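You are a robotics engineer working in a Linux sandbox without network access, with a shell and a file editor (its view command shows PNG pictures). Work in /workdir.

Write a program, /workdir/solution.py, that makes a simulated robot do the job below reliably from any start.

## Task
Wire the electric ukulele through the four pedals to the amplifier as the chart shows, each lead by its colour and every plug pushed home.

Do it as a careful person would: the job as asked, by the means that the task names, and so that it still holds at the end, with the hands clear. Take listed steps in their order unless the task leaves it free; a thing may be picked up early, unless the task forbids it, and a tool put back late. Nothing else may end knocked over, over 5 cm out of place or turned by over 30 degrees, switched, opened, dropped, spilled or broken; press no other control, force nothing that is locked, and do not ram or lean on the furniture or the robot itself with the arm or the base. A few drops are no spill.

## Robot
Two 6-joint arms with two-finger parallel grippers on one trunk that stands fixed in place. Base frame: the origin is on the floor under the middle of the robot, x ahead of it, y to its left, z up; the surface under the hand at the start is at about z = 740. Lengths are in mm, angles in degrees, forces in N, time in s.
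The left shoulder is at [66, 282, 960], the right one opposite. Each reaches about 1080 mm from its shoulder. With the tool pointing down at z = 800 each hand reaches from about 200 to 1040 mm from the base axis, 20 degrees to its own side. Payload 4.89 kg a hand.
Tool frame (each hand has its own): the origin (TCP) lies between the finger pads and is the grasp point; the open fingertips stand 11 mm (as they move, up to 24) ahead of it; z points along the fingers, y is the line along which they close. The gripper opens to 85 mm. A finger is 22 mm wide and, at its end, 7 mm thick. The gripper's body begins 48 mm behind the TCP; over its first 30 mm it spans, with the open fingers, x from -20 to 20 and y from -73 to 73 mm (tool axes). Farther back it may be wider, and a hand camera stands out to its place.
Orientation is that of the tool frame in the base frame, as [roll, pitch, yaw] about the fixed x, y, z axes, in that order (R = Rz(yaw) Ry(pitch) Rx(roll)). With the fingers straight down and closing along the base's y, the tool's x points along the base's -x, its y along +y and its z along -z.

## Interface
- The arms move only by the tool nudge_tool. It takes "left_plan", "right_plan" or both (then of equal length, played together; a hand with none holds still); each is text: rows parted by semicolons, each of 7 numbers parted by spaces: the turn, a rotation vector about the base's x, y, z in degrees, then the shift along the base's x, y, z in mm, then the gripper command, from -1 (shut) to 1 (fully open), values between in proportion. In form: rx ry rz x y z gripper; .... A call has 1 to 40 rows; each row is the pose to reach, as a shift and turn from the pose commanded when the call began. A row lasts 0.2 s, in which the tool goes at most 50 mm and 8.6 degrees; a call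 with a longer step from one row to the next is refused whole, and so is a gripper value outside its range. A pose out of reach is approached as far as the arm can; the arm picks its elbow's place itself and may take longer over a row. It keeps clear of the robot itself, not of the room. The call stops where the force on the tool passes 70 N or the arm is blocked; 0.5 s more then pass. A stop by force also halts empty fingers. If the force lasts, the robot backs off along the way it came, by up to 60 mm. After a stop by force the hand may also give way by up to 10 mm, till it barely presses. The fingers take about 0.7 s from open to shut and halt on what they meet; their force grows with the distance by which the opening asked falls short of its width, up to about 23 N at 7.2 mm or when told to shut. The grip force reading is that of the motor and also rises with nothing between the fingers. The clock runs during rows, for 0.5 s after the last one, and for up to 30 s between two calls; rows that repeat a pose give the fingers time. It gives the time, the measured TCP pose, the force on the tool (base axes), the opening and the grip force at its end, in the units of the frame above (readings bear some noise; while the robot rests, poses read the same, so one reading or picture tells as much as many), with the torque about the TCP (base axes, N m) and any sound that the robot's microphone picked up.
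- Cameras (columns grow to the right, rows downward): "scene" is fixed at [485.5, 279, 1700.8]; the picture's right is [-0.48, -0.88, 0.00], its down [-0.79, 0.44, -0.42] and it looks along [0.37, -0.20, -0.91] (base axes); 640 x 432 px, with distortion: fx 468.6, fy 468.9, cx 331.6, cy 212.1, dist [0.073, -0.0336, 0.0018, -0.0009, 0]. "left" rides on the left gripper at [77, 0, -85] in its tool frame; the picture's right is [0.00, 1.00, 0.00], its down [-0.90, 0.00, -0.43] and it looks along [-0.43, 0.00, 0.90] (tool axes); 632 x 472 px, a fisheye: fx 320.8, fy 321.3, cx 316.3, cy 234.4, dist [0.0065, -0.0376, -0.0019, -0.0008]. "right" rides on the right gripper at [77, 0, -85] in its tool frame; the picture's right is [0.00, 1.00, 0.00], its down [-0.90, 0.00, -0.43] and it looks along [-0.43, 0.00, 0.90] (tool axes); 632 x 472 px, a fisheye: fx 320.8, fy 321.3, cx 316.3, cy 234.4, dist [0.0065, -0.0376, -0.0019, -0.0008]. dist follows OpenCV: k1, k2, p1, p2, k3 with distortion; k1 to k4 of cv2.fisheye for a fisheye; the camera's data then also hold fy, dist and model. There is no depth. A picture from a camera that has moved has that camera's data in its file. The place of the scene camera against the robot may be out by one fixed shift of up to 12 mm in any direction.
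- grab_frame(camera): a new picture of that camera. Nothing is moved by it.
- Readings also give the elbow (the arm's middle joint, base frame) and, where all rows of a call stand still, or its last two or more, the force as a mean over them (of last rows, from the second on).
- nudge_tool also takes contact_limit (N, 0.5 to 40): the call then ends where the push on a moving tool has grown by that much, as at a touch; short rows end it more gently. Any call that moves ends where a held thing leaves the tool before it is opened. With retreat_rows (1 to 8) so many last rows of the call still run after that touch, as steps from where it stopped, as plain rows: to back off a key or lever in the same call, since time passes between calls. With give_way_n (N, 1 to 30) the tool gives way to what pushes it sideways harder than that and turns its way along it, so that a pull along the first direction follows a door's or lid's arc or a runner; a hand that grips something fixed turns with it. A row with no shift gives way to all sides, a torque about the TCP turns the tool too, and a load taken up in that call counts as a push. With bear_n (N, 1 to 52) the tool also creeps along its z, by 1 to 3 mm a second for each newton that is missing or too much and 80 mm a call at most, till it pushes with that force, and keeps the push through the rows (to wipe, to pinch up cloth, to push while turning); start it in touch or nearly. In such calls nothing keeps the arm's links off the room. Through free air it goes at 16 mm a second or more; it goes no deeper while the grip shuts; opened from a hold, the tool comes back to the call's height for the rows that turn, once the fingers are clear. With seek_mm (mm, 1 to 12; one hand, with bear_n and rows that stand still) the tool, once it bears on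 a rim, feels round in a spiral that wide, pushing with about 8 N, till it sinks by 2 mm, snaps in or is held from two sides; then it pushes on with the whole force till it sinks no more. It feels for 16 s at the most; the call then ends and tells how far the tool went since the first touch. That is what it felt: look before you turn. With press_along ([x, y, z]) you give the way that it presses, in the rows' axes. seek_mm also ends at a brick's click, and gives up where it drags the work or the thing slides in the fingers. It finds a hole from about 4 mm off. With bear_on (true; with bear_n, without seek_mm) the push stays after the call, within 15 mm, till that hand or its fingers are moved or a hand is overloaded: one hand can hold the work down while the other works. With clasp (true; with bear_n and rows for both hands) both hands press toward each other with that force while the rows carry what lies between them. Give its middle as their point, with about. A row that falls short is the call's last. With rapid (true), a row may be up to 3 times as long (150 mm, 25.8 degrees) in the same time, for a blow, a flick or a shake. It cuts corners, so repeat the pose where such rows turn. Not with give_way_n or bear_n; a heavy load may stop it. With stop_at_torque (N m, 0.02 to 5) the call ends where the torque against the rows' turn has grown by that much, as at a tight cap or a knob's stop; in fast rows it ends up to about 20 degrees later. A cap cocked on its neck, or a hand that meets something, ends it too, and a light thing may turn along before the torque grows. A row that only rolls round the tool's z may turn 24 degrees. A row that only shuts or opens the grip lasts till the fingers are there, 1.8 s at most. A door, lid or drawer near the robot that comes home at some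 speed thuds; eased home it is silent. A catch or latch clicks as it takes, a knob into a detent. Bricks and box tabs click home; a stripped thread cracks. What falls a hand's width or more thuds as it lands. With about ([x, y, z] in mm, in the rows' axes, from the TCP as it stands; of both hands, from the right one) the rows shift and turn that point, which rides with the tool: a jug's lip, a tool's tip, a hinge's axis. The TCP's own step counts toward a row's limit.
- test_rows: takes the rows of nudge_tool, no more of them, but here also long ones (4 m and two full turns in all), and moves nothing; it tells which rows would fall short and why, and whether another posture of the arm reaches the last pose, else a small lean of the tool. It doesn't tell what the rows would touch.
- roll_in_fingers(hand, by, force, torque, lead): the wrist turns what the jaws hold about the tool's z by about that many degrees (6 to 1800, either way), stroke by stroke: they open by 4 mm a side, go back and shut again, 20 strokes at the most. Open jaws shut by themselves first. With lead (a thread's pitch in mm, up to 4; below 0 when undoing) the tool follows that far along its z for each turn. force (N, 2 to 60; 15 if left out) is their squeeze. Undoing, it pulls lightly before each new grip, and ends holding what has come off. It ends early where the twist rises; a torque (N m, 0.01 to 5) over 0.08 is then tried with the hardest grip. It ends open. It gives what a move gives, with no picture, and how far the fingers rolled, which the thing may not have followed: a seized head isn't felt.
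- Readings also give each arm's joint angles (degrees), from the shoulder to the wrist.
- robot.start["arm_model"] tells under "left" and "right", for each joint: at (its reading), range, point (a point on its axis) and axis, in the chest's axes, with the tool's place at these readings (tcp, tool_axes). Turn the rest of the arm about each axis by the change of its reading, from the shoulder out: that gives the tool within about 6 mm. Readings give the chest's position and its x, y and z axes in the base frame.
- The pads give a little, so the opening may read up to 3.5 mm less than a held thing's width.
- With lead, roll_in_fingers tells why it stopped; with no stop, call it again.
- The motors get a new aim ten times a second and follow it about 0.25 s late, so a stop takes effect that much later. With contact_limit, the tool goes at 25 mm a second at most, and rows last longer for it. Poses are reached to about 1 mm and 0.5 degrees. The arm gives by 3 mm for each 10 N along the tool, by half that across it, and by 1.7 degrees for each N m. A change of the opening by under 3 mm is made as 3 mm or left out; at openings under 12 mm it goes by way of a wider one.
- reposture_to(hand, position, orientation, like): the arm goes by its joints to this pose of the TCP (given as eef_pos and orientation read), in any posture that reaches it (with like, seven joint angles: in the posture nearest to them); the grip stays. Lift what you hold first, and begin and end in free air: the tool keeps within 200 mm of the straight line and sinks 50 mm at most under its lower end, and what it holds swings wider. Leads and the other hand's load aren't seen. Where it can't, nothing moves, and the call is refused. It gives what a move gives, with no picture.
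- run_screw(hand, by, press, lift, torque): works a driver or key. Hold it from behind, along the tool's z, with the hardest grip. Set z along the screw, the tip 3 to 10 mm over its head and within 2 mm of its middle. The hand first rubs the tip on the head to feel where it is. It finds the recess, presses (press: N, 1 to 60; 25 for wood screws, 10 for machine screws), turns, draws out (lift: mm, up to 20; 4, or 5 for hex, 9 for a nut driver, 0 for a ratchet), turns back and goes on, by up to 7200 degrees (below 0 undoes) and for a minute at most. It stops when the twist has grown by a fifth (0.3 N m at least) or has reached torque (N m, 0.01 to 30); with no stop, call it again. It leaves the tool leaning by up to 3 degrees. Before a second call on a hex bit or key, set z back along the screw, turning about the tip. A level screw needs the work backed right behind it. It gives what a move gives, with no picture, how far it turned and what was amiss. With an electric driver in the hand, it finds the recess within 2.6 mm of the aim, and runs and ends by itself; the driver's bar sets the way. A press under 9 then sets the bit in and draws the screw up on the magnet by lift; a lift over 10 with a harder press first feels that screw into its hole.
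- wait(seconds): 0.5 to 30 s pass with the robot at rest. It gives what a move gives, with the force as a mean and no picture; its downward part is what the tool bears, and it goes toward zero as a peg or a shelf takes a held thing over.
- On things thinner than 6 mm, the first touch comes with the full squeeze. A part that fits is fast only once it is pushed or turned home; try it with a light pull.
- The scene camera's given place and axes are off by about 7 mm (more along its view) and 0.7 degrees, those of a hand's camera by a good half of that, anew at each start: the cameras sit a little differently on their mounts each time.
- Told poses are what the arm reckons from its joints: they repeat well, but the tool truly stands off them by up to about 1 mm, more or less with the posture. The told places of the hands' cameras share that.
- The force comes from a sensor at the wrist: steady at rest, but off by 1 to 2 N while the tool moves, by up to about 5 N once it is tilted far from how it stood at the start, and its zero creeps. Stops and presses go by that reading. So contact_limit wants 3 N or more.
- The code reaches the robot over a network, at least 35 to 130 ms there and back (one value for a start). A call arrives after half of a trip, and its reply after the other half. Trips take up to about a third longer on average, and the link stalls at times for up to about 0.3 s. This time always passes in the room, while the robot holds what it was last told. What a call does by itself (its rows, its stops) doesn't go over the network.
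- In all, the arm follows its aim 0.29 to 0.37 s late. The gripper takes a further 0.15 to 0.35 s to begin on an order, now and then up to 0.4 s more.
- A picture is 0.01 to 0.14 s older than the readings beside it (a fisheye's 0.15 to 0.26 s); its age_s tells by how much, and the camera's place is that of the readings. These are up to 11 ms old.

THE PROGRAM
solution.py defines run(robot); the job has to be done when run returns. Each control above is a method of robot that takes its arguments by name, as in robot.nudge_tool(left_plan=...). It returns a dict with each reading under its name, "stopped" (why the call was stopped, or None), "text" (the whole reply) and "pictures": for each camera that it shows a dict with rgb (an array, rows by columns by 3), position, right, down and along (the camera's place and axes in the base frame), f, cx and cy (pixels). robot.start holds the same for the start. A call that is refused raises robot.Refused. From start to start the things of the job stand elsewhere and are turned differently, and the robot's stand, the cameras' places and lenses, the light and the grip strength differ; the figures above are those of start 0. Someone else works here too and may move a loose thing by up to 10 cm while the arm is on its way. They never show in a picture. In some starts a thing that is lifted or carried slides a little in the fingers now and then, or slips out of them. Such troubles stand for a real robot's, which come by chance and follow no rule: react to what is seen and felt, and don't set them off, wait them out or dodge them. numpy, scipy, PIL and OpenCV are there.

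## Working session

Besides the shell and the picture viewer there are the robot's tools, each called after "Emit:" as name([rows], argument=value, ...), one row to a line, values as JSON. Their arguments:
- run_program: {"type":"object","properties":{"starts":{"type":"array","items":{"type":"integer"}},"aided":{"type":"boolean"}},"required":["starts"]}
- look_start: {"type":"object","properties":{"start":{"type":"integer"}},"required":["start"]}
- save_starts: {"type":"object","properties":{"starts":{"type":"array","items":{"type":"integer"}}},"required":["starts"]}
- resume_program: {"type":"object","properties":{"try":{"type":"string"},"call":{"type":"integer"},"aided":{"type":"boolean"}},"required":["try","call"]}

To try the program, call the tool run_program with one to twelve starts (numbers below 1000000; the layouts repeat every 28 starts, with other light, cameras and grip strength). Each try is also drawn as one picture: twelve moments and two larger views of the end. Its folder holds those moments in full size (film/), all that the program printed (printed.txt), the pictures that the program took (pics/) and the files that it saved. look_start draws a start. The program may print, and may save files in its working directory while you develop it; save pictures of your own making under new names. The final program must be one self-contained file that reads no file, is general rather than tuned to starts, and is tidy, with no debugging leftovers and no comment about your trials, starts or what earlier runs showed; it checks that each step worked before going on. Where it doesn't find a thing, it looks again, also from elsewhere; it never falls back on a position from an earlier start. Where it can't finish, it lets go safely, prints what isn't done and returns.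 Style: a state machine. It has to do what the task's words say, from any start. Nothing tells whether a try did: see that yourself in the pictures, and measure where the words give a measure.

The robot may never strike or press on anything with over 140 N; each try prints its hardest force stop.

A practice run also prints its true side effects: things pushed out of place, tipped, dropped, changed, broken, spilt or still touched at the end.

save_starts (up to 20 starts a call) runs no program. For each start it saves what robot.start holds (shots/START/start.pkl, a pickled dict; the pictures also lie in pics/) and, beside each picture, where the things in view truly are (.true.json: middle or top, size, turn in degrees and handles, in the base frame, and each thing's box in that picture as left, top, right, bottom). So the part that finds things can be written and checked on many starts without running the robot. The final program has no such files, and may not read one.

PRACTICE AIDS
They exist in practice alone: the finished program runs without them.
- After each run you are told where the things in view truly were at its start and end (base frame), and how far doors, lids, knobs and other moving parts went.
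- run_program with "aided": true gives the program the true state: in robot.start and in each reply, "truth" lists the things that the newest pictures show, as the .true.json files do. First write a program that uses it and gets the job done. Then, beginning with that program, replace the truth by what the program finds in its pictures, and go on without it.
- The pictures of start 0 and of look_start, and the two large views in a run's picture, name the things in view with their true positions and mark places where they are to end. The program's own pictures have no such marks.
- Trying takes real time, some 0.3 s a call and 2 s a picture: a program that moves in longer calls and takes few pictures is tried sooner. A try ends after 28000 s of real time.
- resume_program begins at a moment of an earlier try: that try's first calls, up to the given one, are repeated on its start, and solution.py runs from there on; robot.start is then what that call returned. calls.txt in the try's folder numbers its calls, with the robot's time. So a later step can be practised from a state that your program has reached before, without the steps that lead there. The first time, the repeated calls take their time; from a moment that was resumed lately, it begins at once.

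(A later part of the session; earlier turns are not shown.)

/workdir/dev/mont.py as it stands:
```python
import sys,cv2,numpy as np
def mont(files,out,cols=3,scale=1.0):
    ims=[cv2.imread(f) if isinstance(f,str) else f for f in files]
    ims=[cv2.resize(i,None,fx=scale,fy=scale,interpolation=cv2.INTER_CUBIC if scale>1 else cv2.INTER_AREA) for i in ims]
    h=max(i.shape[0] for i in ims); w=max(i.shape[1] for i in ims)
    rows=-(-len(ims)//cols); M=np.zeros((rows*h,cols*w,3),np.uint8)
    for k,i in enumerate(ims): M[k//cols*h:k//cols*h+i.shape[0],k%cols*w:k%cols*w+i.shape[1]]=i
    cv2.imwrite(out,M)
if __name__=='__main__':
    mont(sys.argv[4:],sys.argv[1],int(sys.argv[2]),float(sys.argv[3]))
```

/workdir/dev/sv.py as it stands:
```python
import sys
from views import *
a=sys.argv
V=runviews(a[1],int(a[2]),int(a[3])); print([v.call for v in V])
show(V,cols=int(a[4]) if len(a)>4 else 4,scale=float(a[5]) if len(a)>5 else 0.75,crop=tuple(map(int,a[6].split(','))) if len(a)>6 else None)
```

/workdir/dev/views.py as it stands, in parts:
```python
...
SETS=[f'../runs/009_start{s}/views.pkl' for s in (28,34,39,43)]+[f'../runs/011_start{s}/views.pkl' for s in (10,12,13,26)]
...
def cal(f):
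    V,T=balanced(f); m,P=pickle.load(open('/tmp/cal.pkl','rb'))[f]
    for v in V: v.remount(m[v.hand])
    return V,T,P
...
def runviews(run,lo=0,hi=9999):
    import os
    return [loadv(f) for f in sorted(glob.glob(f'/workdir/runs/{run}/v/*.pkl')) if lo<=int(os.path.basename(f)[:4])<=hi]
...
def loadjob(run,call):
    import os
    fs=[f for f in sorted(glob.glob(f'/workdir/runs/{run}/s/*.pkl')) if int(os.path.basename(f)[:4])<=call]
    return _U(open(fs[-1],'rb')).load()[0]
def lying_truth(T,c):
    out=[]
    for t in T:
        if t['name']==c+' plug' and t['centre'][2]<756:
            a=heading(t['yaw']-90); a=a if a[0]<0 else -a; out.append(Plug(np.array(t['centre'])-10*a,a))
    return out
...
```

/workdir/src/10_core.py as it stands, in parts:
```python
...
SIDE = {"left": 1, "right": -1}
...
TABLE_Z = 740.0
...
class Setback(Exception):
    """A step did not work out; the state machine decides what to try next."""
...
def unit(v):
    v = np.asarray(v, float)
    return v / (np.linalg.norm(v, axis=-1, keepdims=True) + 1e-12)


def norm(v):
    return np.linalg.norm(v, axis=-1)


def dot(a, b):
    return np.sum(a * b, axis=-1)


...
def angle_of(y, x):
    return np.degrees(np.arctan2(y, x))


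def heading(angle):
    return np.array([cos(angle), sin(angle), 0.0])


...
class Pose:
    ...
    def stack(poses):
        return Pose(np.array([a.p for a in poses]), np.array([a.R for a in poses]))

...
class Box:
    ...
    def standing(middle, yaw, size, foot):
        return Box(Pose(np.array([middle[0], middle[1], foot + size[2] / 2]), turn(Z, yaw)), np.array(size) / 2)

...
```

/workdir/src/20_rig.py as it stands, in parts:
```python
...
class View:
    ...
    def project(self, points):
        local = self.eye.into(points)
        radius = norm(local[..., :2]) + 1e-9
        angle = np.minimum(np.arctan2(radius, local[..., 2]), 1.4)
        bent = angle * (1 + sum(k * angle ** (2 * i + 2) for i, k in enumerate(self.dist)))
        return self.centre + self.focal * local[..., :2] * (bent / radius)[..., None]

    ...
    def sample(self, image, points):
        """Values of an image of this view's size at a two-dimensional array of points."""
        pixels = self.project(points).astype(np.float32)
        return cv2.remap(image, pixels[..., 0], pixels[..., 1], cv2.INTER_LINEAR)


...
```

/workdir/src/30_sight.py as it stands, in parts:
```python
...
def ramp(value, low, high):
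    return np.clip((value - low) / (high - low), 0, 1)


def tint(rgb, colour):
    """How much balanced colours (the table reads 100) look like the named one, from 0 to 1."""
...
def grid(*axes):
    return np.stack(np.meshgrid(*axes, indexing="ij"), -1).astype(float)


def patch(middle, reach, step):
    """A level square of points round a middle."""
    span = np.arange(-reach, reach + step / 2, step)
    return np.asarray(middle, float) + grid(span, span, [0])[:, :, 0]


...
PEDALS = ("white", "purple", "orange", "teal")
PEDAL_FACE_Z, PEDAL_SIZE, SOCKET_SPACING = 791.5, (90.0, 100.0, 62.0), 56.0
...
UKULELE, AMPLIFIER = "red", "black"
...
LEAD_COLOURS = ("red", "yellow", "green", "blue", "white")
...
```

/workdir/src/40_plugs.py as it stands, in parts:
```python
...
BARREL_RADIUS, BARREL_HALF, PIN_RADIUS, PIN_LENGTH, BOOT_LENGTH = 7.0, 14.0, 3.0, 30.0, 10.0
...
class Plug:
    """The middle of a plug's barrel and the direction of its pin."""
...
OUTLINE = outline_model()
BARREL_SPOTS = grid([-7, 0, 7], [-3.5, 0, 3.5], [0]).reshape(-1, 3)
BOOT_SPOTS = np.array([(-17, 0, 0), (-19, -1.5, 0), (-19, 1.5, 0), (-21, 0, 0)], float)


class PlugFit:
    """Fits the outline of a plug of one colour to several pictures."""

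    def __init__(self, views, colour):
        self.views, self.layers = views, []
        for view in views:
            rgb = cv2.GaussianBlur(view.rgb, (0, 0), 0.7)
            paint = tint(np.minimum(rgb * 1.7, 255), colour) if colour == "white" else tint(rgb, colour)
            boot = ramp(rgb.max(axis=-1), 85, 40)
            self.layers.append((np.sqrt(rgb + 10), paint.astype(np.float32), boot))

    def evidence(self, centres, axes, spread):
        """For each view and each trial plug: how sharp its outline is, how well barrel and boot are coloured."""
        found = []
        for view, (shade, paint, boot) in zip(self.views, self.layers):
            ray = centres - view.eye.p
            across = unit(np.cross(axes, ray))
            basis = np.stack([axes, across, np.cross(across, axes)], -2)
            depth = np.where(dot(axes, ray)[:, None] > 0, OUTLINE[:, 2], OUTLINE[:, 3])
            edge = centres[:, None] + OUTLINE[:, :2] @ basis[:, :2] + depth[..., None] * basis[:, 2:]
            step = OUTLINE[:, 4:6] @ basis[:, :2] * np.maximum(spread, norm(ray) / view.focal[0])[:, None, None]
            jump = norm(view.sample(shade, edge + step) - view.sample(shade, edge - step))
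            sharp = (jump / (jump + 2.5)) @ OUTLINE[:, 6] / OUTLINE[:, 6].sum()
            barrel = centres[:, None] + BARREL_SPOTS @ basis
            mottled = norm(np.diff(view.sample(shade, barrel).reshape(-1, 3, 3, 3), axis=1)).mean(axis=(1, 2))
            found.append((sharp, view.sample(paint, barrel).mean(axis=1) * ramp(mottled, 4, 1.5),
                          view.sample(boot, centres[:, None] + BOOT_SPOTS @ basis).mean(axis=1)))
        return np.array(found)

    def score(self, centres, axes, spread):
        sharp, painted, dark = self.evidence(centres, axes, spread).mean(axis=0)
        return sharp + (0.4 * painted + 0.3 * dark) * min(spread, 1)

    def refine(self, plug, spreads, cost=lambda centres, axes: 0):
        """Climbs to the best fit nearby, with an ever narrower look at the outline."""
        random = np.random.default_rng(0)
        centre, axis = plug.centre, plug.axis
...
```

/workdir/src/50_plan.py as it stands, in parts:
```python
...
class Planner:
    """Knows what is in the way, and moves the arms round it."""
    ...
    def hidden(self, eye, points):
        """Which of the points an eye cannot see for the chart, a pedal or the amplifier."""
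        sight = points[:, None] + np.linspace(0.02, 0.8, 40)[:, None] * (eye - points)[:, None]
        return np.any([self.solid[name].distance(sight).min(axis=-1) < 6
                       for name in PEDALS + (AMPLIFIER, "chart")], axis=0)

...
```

View /tmp/a.png

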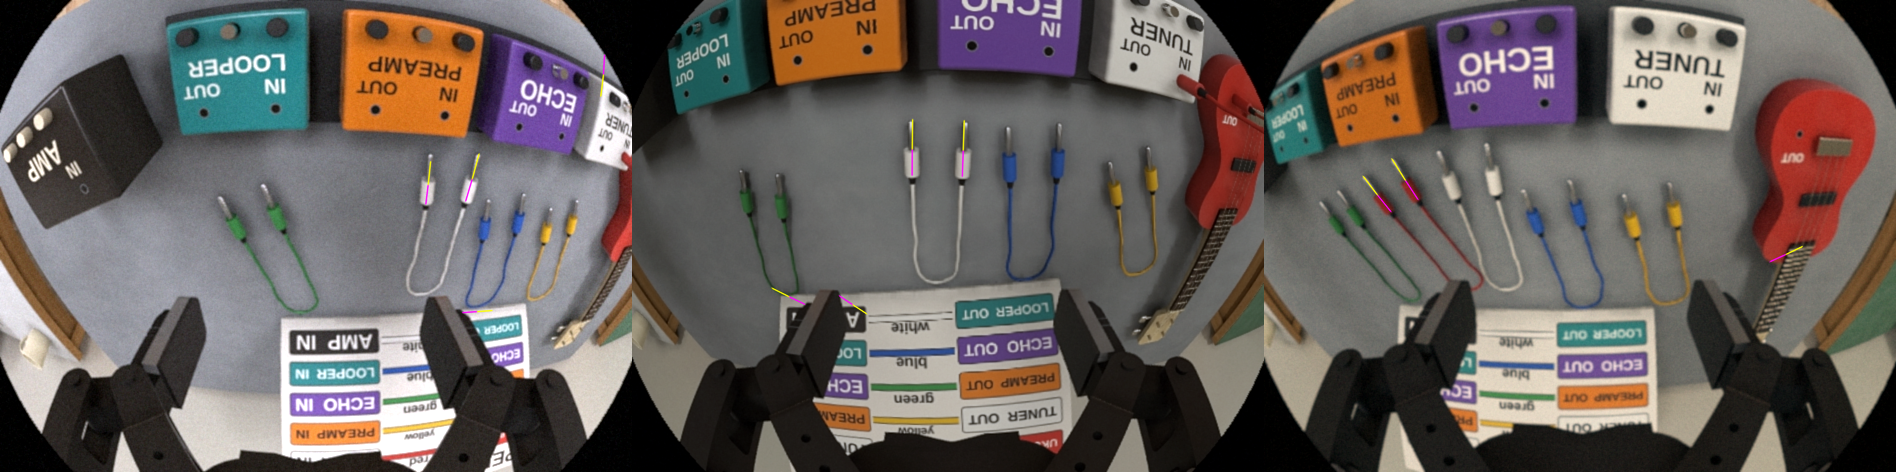

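```bash
cd /workdir; python3 - <<'EOF'
s=open('src/40_plugs.py').read()
i=s.index('BARREL_SPOTS =')
s=s[:i]+'''BARREL_SPOTS = grid([-7, 0, 7], [-3.5, 0, 3.5], [0]).reshape(-1, 3)
BOOT_SPOTS = np.array([(-17, 0, 0), (-19, -1.5, 0), (-19, 1.5, 0), (-21, 0, 0)], float)
FLANK_SPOTS = np.vstack([grid([-8, 0, 8], [-12, 12], [0]), grid([24, 31, 38], [-6.5, 6.5], [0])]).reshape(-1, 3)
COARSE = (2.0, 2.0, 2.0, 1.5, 1.5, 1.0, 1.0)
FINE = (0.7, 0.7, 0.5, 0.5, 0.35, 0.35, 0.25, 0.25)


def close_to(plug, leeway):
    """A cost for fits that stray from a plug; it decides only what the pictures leave open."""
    return lambda centres, axes: (norm(centres - plug.centre) ** 2 + norm(30 * (axes - plug.axis)) ** 2) / leeway ** 2 / 100


class PlugFit:
    """Fits the outline of a plug of one colour to several pictures."""

    def __init__(self, views, colour):
        self.views, self.layers = views, []
        for view in views:
            rgb = cv2.GaussianBlur(view.rgb, (0, 0), 0.7)
            boot = ramp(rgb.max(axis=-1), 85, 40)
            self.layers.append((np.sqrt(rgb + 10), tint(rgb, colour).astype(np.float32), boot))

    def evidence(self, centres, axes, spread):
        """For each view and trial plug: outline sharp, barrel painted, boot dark, surroundings painted too."""
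        found = []
        for view, (shade, paint, boot) in zip(self.views, self.layers):
            ray = centres - view.eye.p
            across = unit(np.cross(axes, ray))
            basis = np.stack([axes, across, np.cross(across, axes)], -2)
            depth = np.where(dot(axes, ray)[:, None] > 0, OUTLINE[:, 2], OUTLINE[:, 3])
            edge = centres[:, None] + OUTLINE[:, :2] @ basis[:, :2] + depth[..., None] * basis[:, 2:]
            step = OUTLINE[:, 4:6] @ basis[:, :2] * np.maximum(spread, norm(ray) / view.focal[0])[:, None, None]
            jump = norm(view.sample(shade, edge + step) - view.sample(shade, edge - step))
            sharp = (jump / (jump + 2.5)) @ OUTLINE[:, 6] / OUTLINE[:, 6].sum()
            barrel, heel, flank = (centres[:, None] + spots @ basis for spots in (BARREL_SPOTS, BOOT_SPOTS, FLANK_SPOTS))
            mottled = norm(np.diff(view.sample(shade, barrel).reshape(-1, 3, 3, 3), axis=1)).mean(axis=(1, 2))
            found.append((sharp, view.sample(paint, barrel).mean(axis=1) * ramp(mottled, 4, 1.5),
                          view.sample(boot, heel).mean(axis=1), view.sample(paint, flank).mean(axis=1)))
        return np.array(found)

    def score(self, centres, axes, spread):
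        sharp, painted, dark, _ = self.evidence(centres, axes, spread).mean(axis=0)
        return sharp + (0.4 * painted + 0.3 * dark) * min(spread, 1)

    def refine(self, plug, spreads, cost=lambda centres, axes: 0):
        """Climbs to the best fit nearby, with an ever narrower look at the outline."""
        random = np.random.default_rng(0)
        centre, axis = plug.centre, plug.axis
        for spread in spreads:
            centres = centre + random.normal(size=(160, 3)) * spread
            axes = unit(axis + random.normal(size=(160, 3)) * spread / 20)
            best = np.argsort(cost(centres, axes) - self.score(centres, axes, spread))[:12]
            centre, axis = centres[best].mean(axis=0), unit(axes[best].mean(axis=0))
        return Plug(centre, axis)

    def quality(self, plug):
        """The kinds of evidence for one plug, as means over the views."""
        return self.evidence(plug.centre[None], plug.axis[None], 0.8).mean(axis=0)[:, 0]

    def candidates(self, centres, axes, cost):
        """Fits that start from the best of the trial plugs, well apart, each with its quality."""
        scores = np.concatenate([self.score(centres[i:i + 2000], axes[i:i + 2000], 2.0)
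                                 for i in range(0, len(centres), 2000)] or [[]])
        fits = []
        while len(fits) < 8 and (scores > 0.5).any():
            i = scores.argmax()
            plug = self.refine(Plug(centres[i], axes[i]), COARSE + FINE, cost)
            fits.append((plug, self.quality(plug)))
            scores[norm(centres - centres[i]) < 11] = 0
        return sorted(fits, key=lambda fit: -fit[1] @ [1, 0.3, 0.2, 0])


def find_lying(views, colour, middle, reach, hidden):
    """The plugs of a colour that lie on the table within reach of a middle, the clearest first."""
    level = TABLE_Z + BARREL_RADIUS
    points = patch(np.r_[middle[:2], level], reach, 2.5)
    paint = cv2.blur(np.mean([tint(view.sample(view.rgb, points), colour) for view in views], axis=0), (3, 3))
    lumps = paint - cv2.morphologyEx(paint, cv2.MORPH_OPEN, np.ones((15, 15)))
    seeds = points[(lumps > 0.3) & (lumps > 0.8 * maximum_filter(lumps, 7))]
    for view in views:
        seeds = seeds[~hidden(view.eye.p, seeds)]
    directions = np.array([heading(angle) for angle in range(0, 360, 12)])

    def cost(centres, axes):
        return (np.maximum(level - centres[:, 2], 0) + np.abs(centres[:, 2] - level) / 10) / 30 + axes[:, 2] ** 2 / 2

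    plugs = []
    trials = np.repeat(seeds, len(directions), 0), np.tile(directions, (len(seeds), 1))
    for plug, (sharp, painted, dark, spilled) in PlugFit(views, colour).candidates(*trials, cost):
        apart = all(norm(plug.centre - other.centre) > 12 for other in plugs)
        if DEBUG is not None: DEBUG.append((plug, (sharp, painted, dark, spilled)))
        if sharp > 0.33 and painted > 0.5 and dark > 0.2 and spilled < 0.3 and apart:
            plugs.append(plug)
    return plugs[:2]


DEBUG = None


def find_hanging(views, colour, around):
    """The plug that hangs, pin down, somewhere around a point."""
    fit = PlugFit(views, colour)
    span = np.arange(-100, 100, 2.5)
    points = around + grid(span, span, np.arange(-30, 110, 2.5)).reshape(len(span) ** 2, -1, 3)
    dark = np.min([view.sample(cv2.blur(layers[2], (3, 3)), points) for view, layers in zip(views, fit.layers)], axis=0)
    boots = points[(dark > 0.5) & (dark >= maximum_filter(dark, 3) - 0.2)]
    tilts = unit([-Z] + [tilt * heading(angle) - Z for tilt in (0.17, 0.36) for angle in range(0, 360, 40)])
    axes = np.tile(tilts, (len(boots), 1))
    centres = np.repeat(boots, len(tilts), 0) + (BARREL_HALF + BOOT_LENGTH / 2) * axes
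    for view, layers in zip(views, fit.layers):
        painted = layers[1][tuple(np.clip(view.project(centres)[:, ::-1].astype(int), 0, np.array(layers[1].shape) - 1).T)] > 0.2
        centres, axes = centres[painted], axes[painted]
    for plug, (sharp, painted, dark, _) in fit.candidates(centres, axes, lambda centres, axes: (1 + axes[:, 2]) / 4):
        if DEBUG is not None: DEBUG.append((plug, (sharp, painted, dark, _))); continue
        if len(views) > 1 and sharp > 0.3 and painted > 0.4 and dark > 0.4:
            return plug
    raise Setback(f"the hanging {colour} plug is not seen")
'''
open('src/40_plugs.py','w').write(s)
EOF
cat > /tmp/t10.py <<'EOF'
import views; from views import *
G=[];B=[];miss=0
def test(v,T,c,hidden,tag,mid,reach=330):
    global miss
    tr=lying_truth(T,c)
    if not tr: return
    views.DEBUG=D=[]
    ps=find_lying([v],c,mid,reach,hidden)
    for p,q in D:
        t=min(tr,key=lambda t:norm(t.centre-p.centre)); e=norm((t.centre-p.centre)[:2]); a=np.degrees(np.arccos(np.clip(t.axis@p.axis,-1,1)))
        if e<7 and a<25: G.append((c,e,a,*q,tag))
        elif any(p is x for x in ps) : B.append((c,e,a,*q,tag,p.centre.round().tolist()))
for f in SETS:
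    V,T,P=cal(f)
    pl=Planner(None)
    for c in PEDALS:
        l,r=P[c,0],P[c,1]; yaw=angle_of(r[0]-l[0],l[1]-r[1]); pl.solid[c]=Box.standing((l+r)/2-29*heading(yaw),yaw,PEDAL_SIZE,TABLE_Z)
    pl.solid[AMPLIFIER]=pl.solid['chart']=Box.standing((0,0),0,(1,1,1),0)
    for c in LEAD_COLOURS:
        for i in (2,12): test(V[i],T,c,pl.hidden,f[-13:-10]+f':{i}',np.array([850,SIDE[V[i].hand]*130]))
for run in ('013_start3','013_start10'):
    for v in runviews(run,40):
        if v.state=='pick_up' and v.opening>20:
            job=loadjob(run,v.call)
            for c in LEAD_COLOURS: test(v,v.truth,c,job.plan.hidden,f'{run}:{v.call}',np.array([850,v.eye.p[1]]),330 if v.opening>50 else 100)
g=np.array([x[1:7] for x in G]); np.set_printoptions(suppress=True); print(len(g)); print(np.percentile(g,[0,2,10,50,90,98,100],axis=0).round(2))
for x in sorted(B,key=lambda x:-x[3])[:14]: print(x[0],np.round(x[1:7],2),x[7:])
EOF
time dev/py /tmp/t10.py
cat > /tmp/t11.py <<'EOF'
import views,sys,time; from views import *
np.set_printoptions(suppress=True)
for run in sys.argv[1:]:
    V=[v for v in runviews(run,40) if v.state=='take']
    i=0
    while i<len(V):
        if V[i].opening>30 and (i==0 or V[i-1].opening<20):
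            vs=V[i:i+2]; job=loadjob(run,vs[0].call); c=vs[0].colour
            views.DEBUG=D=[]; t0=time.time()
            try: find_hanging(vs,c,job.station)
            except Setback: pass
            tr=[[t['centre'] for t in v.truth if t['name']==c+' plug' and t['centre'][2]<1100] for v in vs]
            print(run,vs[0].call,c,tr,round(time.time()-t0,1))
            for p,q in D[:3]: print('     ',(p.centre+10*p.axis-tr[-1][0]).round(1),p.axis.round(2),np.round(q,2))
        i+=1
EOF
dev/py /tmp/t11.py 013_start3 013_start10
```

```text
246
[[ 0.16  0.25  0.27  0.22  0.11  0.  ]
 [ 0.27  0.94  0.32  0.61  0.35  0.  ]
 [ 0.46  2.16  0.37  0.92  0.68  0.  ]
 [ 1.19  3.64  0.45  1.    0.92  0.  ]
 [ 2.96  6.37  0.54  1.    1.    0.02]
 [ 4.62  9.64  0.59  1.    1.    0.08]
 [ 5.43 18.89  0.62  1.    1.    0.2 ]]
white [319.31  92.68   0.44   0.9    0.89   0.22] ('t43:12', [1170.0, 79.0, 747.0])
013_start3 57 red [[[850.0, -10.0, 915.0]], [[850.0, -10.0, 915.0]]] 0.3
      [-0.9  0.9 -1.3] [ 0.04 -0.02 -1.  ] [0.59 1.   1.   0.  ]
      [-0.9  0.9 -1.3] [ 0.04 -0.02 -1.  ] [0.59 1.   1.   0.  ]
      [-0.9  1.  -1.4] [ 0.04 -0.02 -1.  ] [0.59 1.   1.   0.  ]
013_start3 73 red [[[834.0, 13.0, 914.0]], [[848.0, -3.0, 913.0]]] 0.1
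013_start3 130 white [[[851.0, -7.0, 914.0]], [[850.0, -7.0, 914.0]]] 0.6
      [-2.4 -2.2  1.3] [ 0.04  0.01 -1.  ] [0.49 0.59 1.   0.44]
      [-3.3 -3.2  1.7] [-0.   -0.03 -1.  ] [0.46 0.61 0.96 0.43]
      [-2.1  6.9  2.1] [ 0.01  0.3  -0.95] [0.31 0.83 1.   0.37]
013_start3 146 white [[[832.0, 19.0, 916.0]], [[834.0, 9.0, 916.0]]] 0.3
      [ 1.4 -5.6 -8.3] [ 0.11 -0.   -0.99] [0.31 0.07 0.91 0.04]
      [-7.7  5.2 -1.7] [ 0.2   0.02 -0.98] [0.26 0.32 0.72 0.01]
      [-19.5  47.9  71.4] [-0.03  0.28 -0.96] [0.34 0.06 0.58 0.08]
013_start3 206 yellow [[[860.0, -11.0, 918.0]], [[860.0, -11.0, 918.0]]] 0.5
      [-0.8  0.4 -0.4] [ 0.04  0.01 -1.  ] [0.56 1.   1.   0.  ]
      [-0.7  0.5 -0.5] [ 0.04  0.01 -1.  ] [0.56 1.   1.   0.  ]
      [-0.8  0.5 -0.4] [ 0.04  0.01 -1.  ] [0.56 1.   1.   0.  ]
013_start3 222 yellow [[[841.0, 5.0, 921.0]], [[833.0, 9.0, 921.0]]] 0.6
      [-2.6 12.   9.2] [ 0.15  0.18 -0.97] [0.36 1.   0.99 0.  ]
      [-2.6 12.1  9.2] [ 0.15  0.19 -0.97] [0.36 1.   0.99 0.  ]
      [-2.7 12.2  9.3] [ 0.15  0.19 -0.97] [0.36 1.   0.99 0.  ]
013_start10 57 red [[[873.0, 4.0, 912.0]], [[875.0, 6.0, 913.0]]] 0.4
      [ 1.9 -1.9 -3.7] [ 0.04 -0.01 -1.  ] [0.44 1.   0.93 0.  ]
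      [ 2.  -2.  -3.8] [ 0.04 -0.01 -1.  ] [0.44 1.   0.93 0.  ]
      [ 2.  -2.  -3.7] [ 0.04 -0.01 -1.  ] [0.44 1.   0.93 0.  ]
013_start10 73 red [[[882.0, -3.0, 915.0]], [[864.0, -8.0, 915.0]]] 0.3
      [ 4.7  4.9 -6.9] [ 0.09 -0.18 -0.98] [0.52 1.   1.   0.  ]
      [ 4.6  4.9 -6.8] [ 0.09 -0.19 -0.98] [0.52 1.   1.   0.  ]
      [ 4.7  5.  -6.9] [ 0.09 -0.18 -0.98] [0.52 1.   1.   0.  ]
real	0m40.701s
user	0m40.398s
sys	0m0.480s
```

```bash
cd /workdir; dev/py sv.py 013_start3 130 156 4 1.0 116,60,516,400
```

```text
[130, 132, 134, 136, 138, 140, 146, 148, 150, 152, 154, 156]
```

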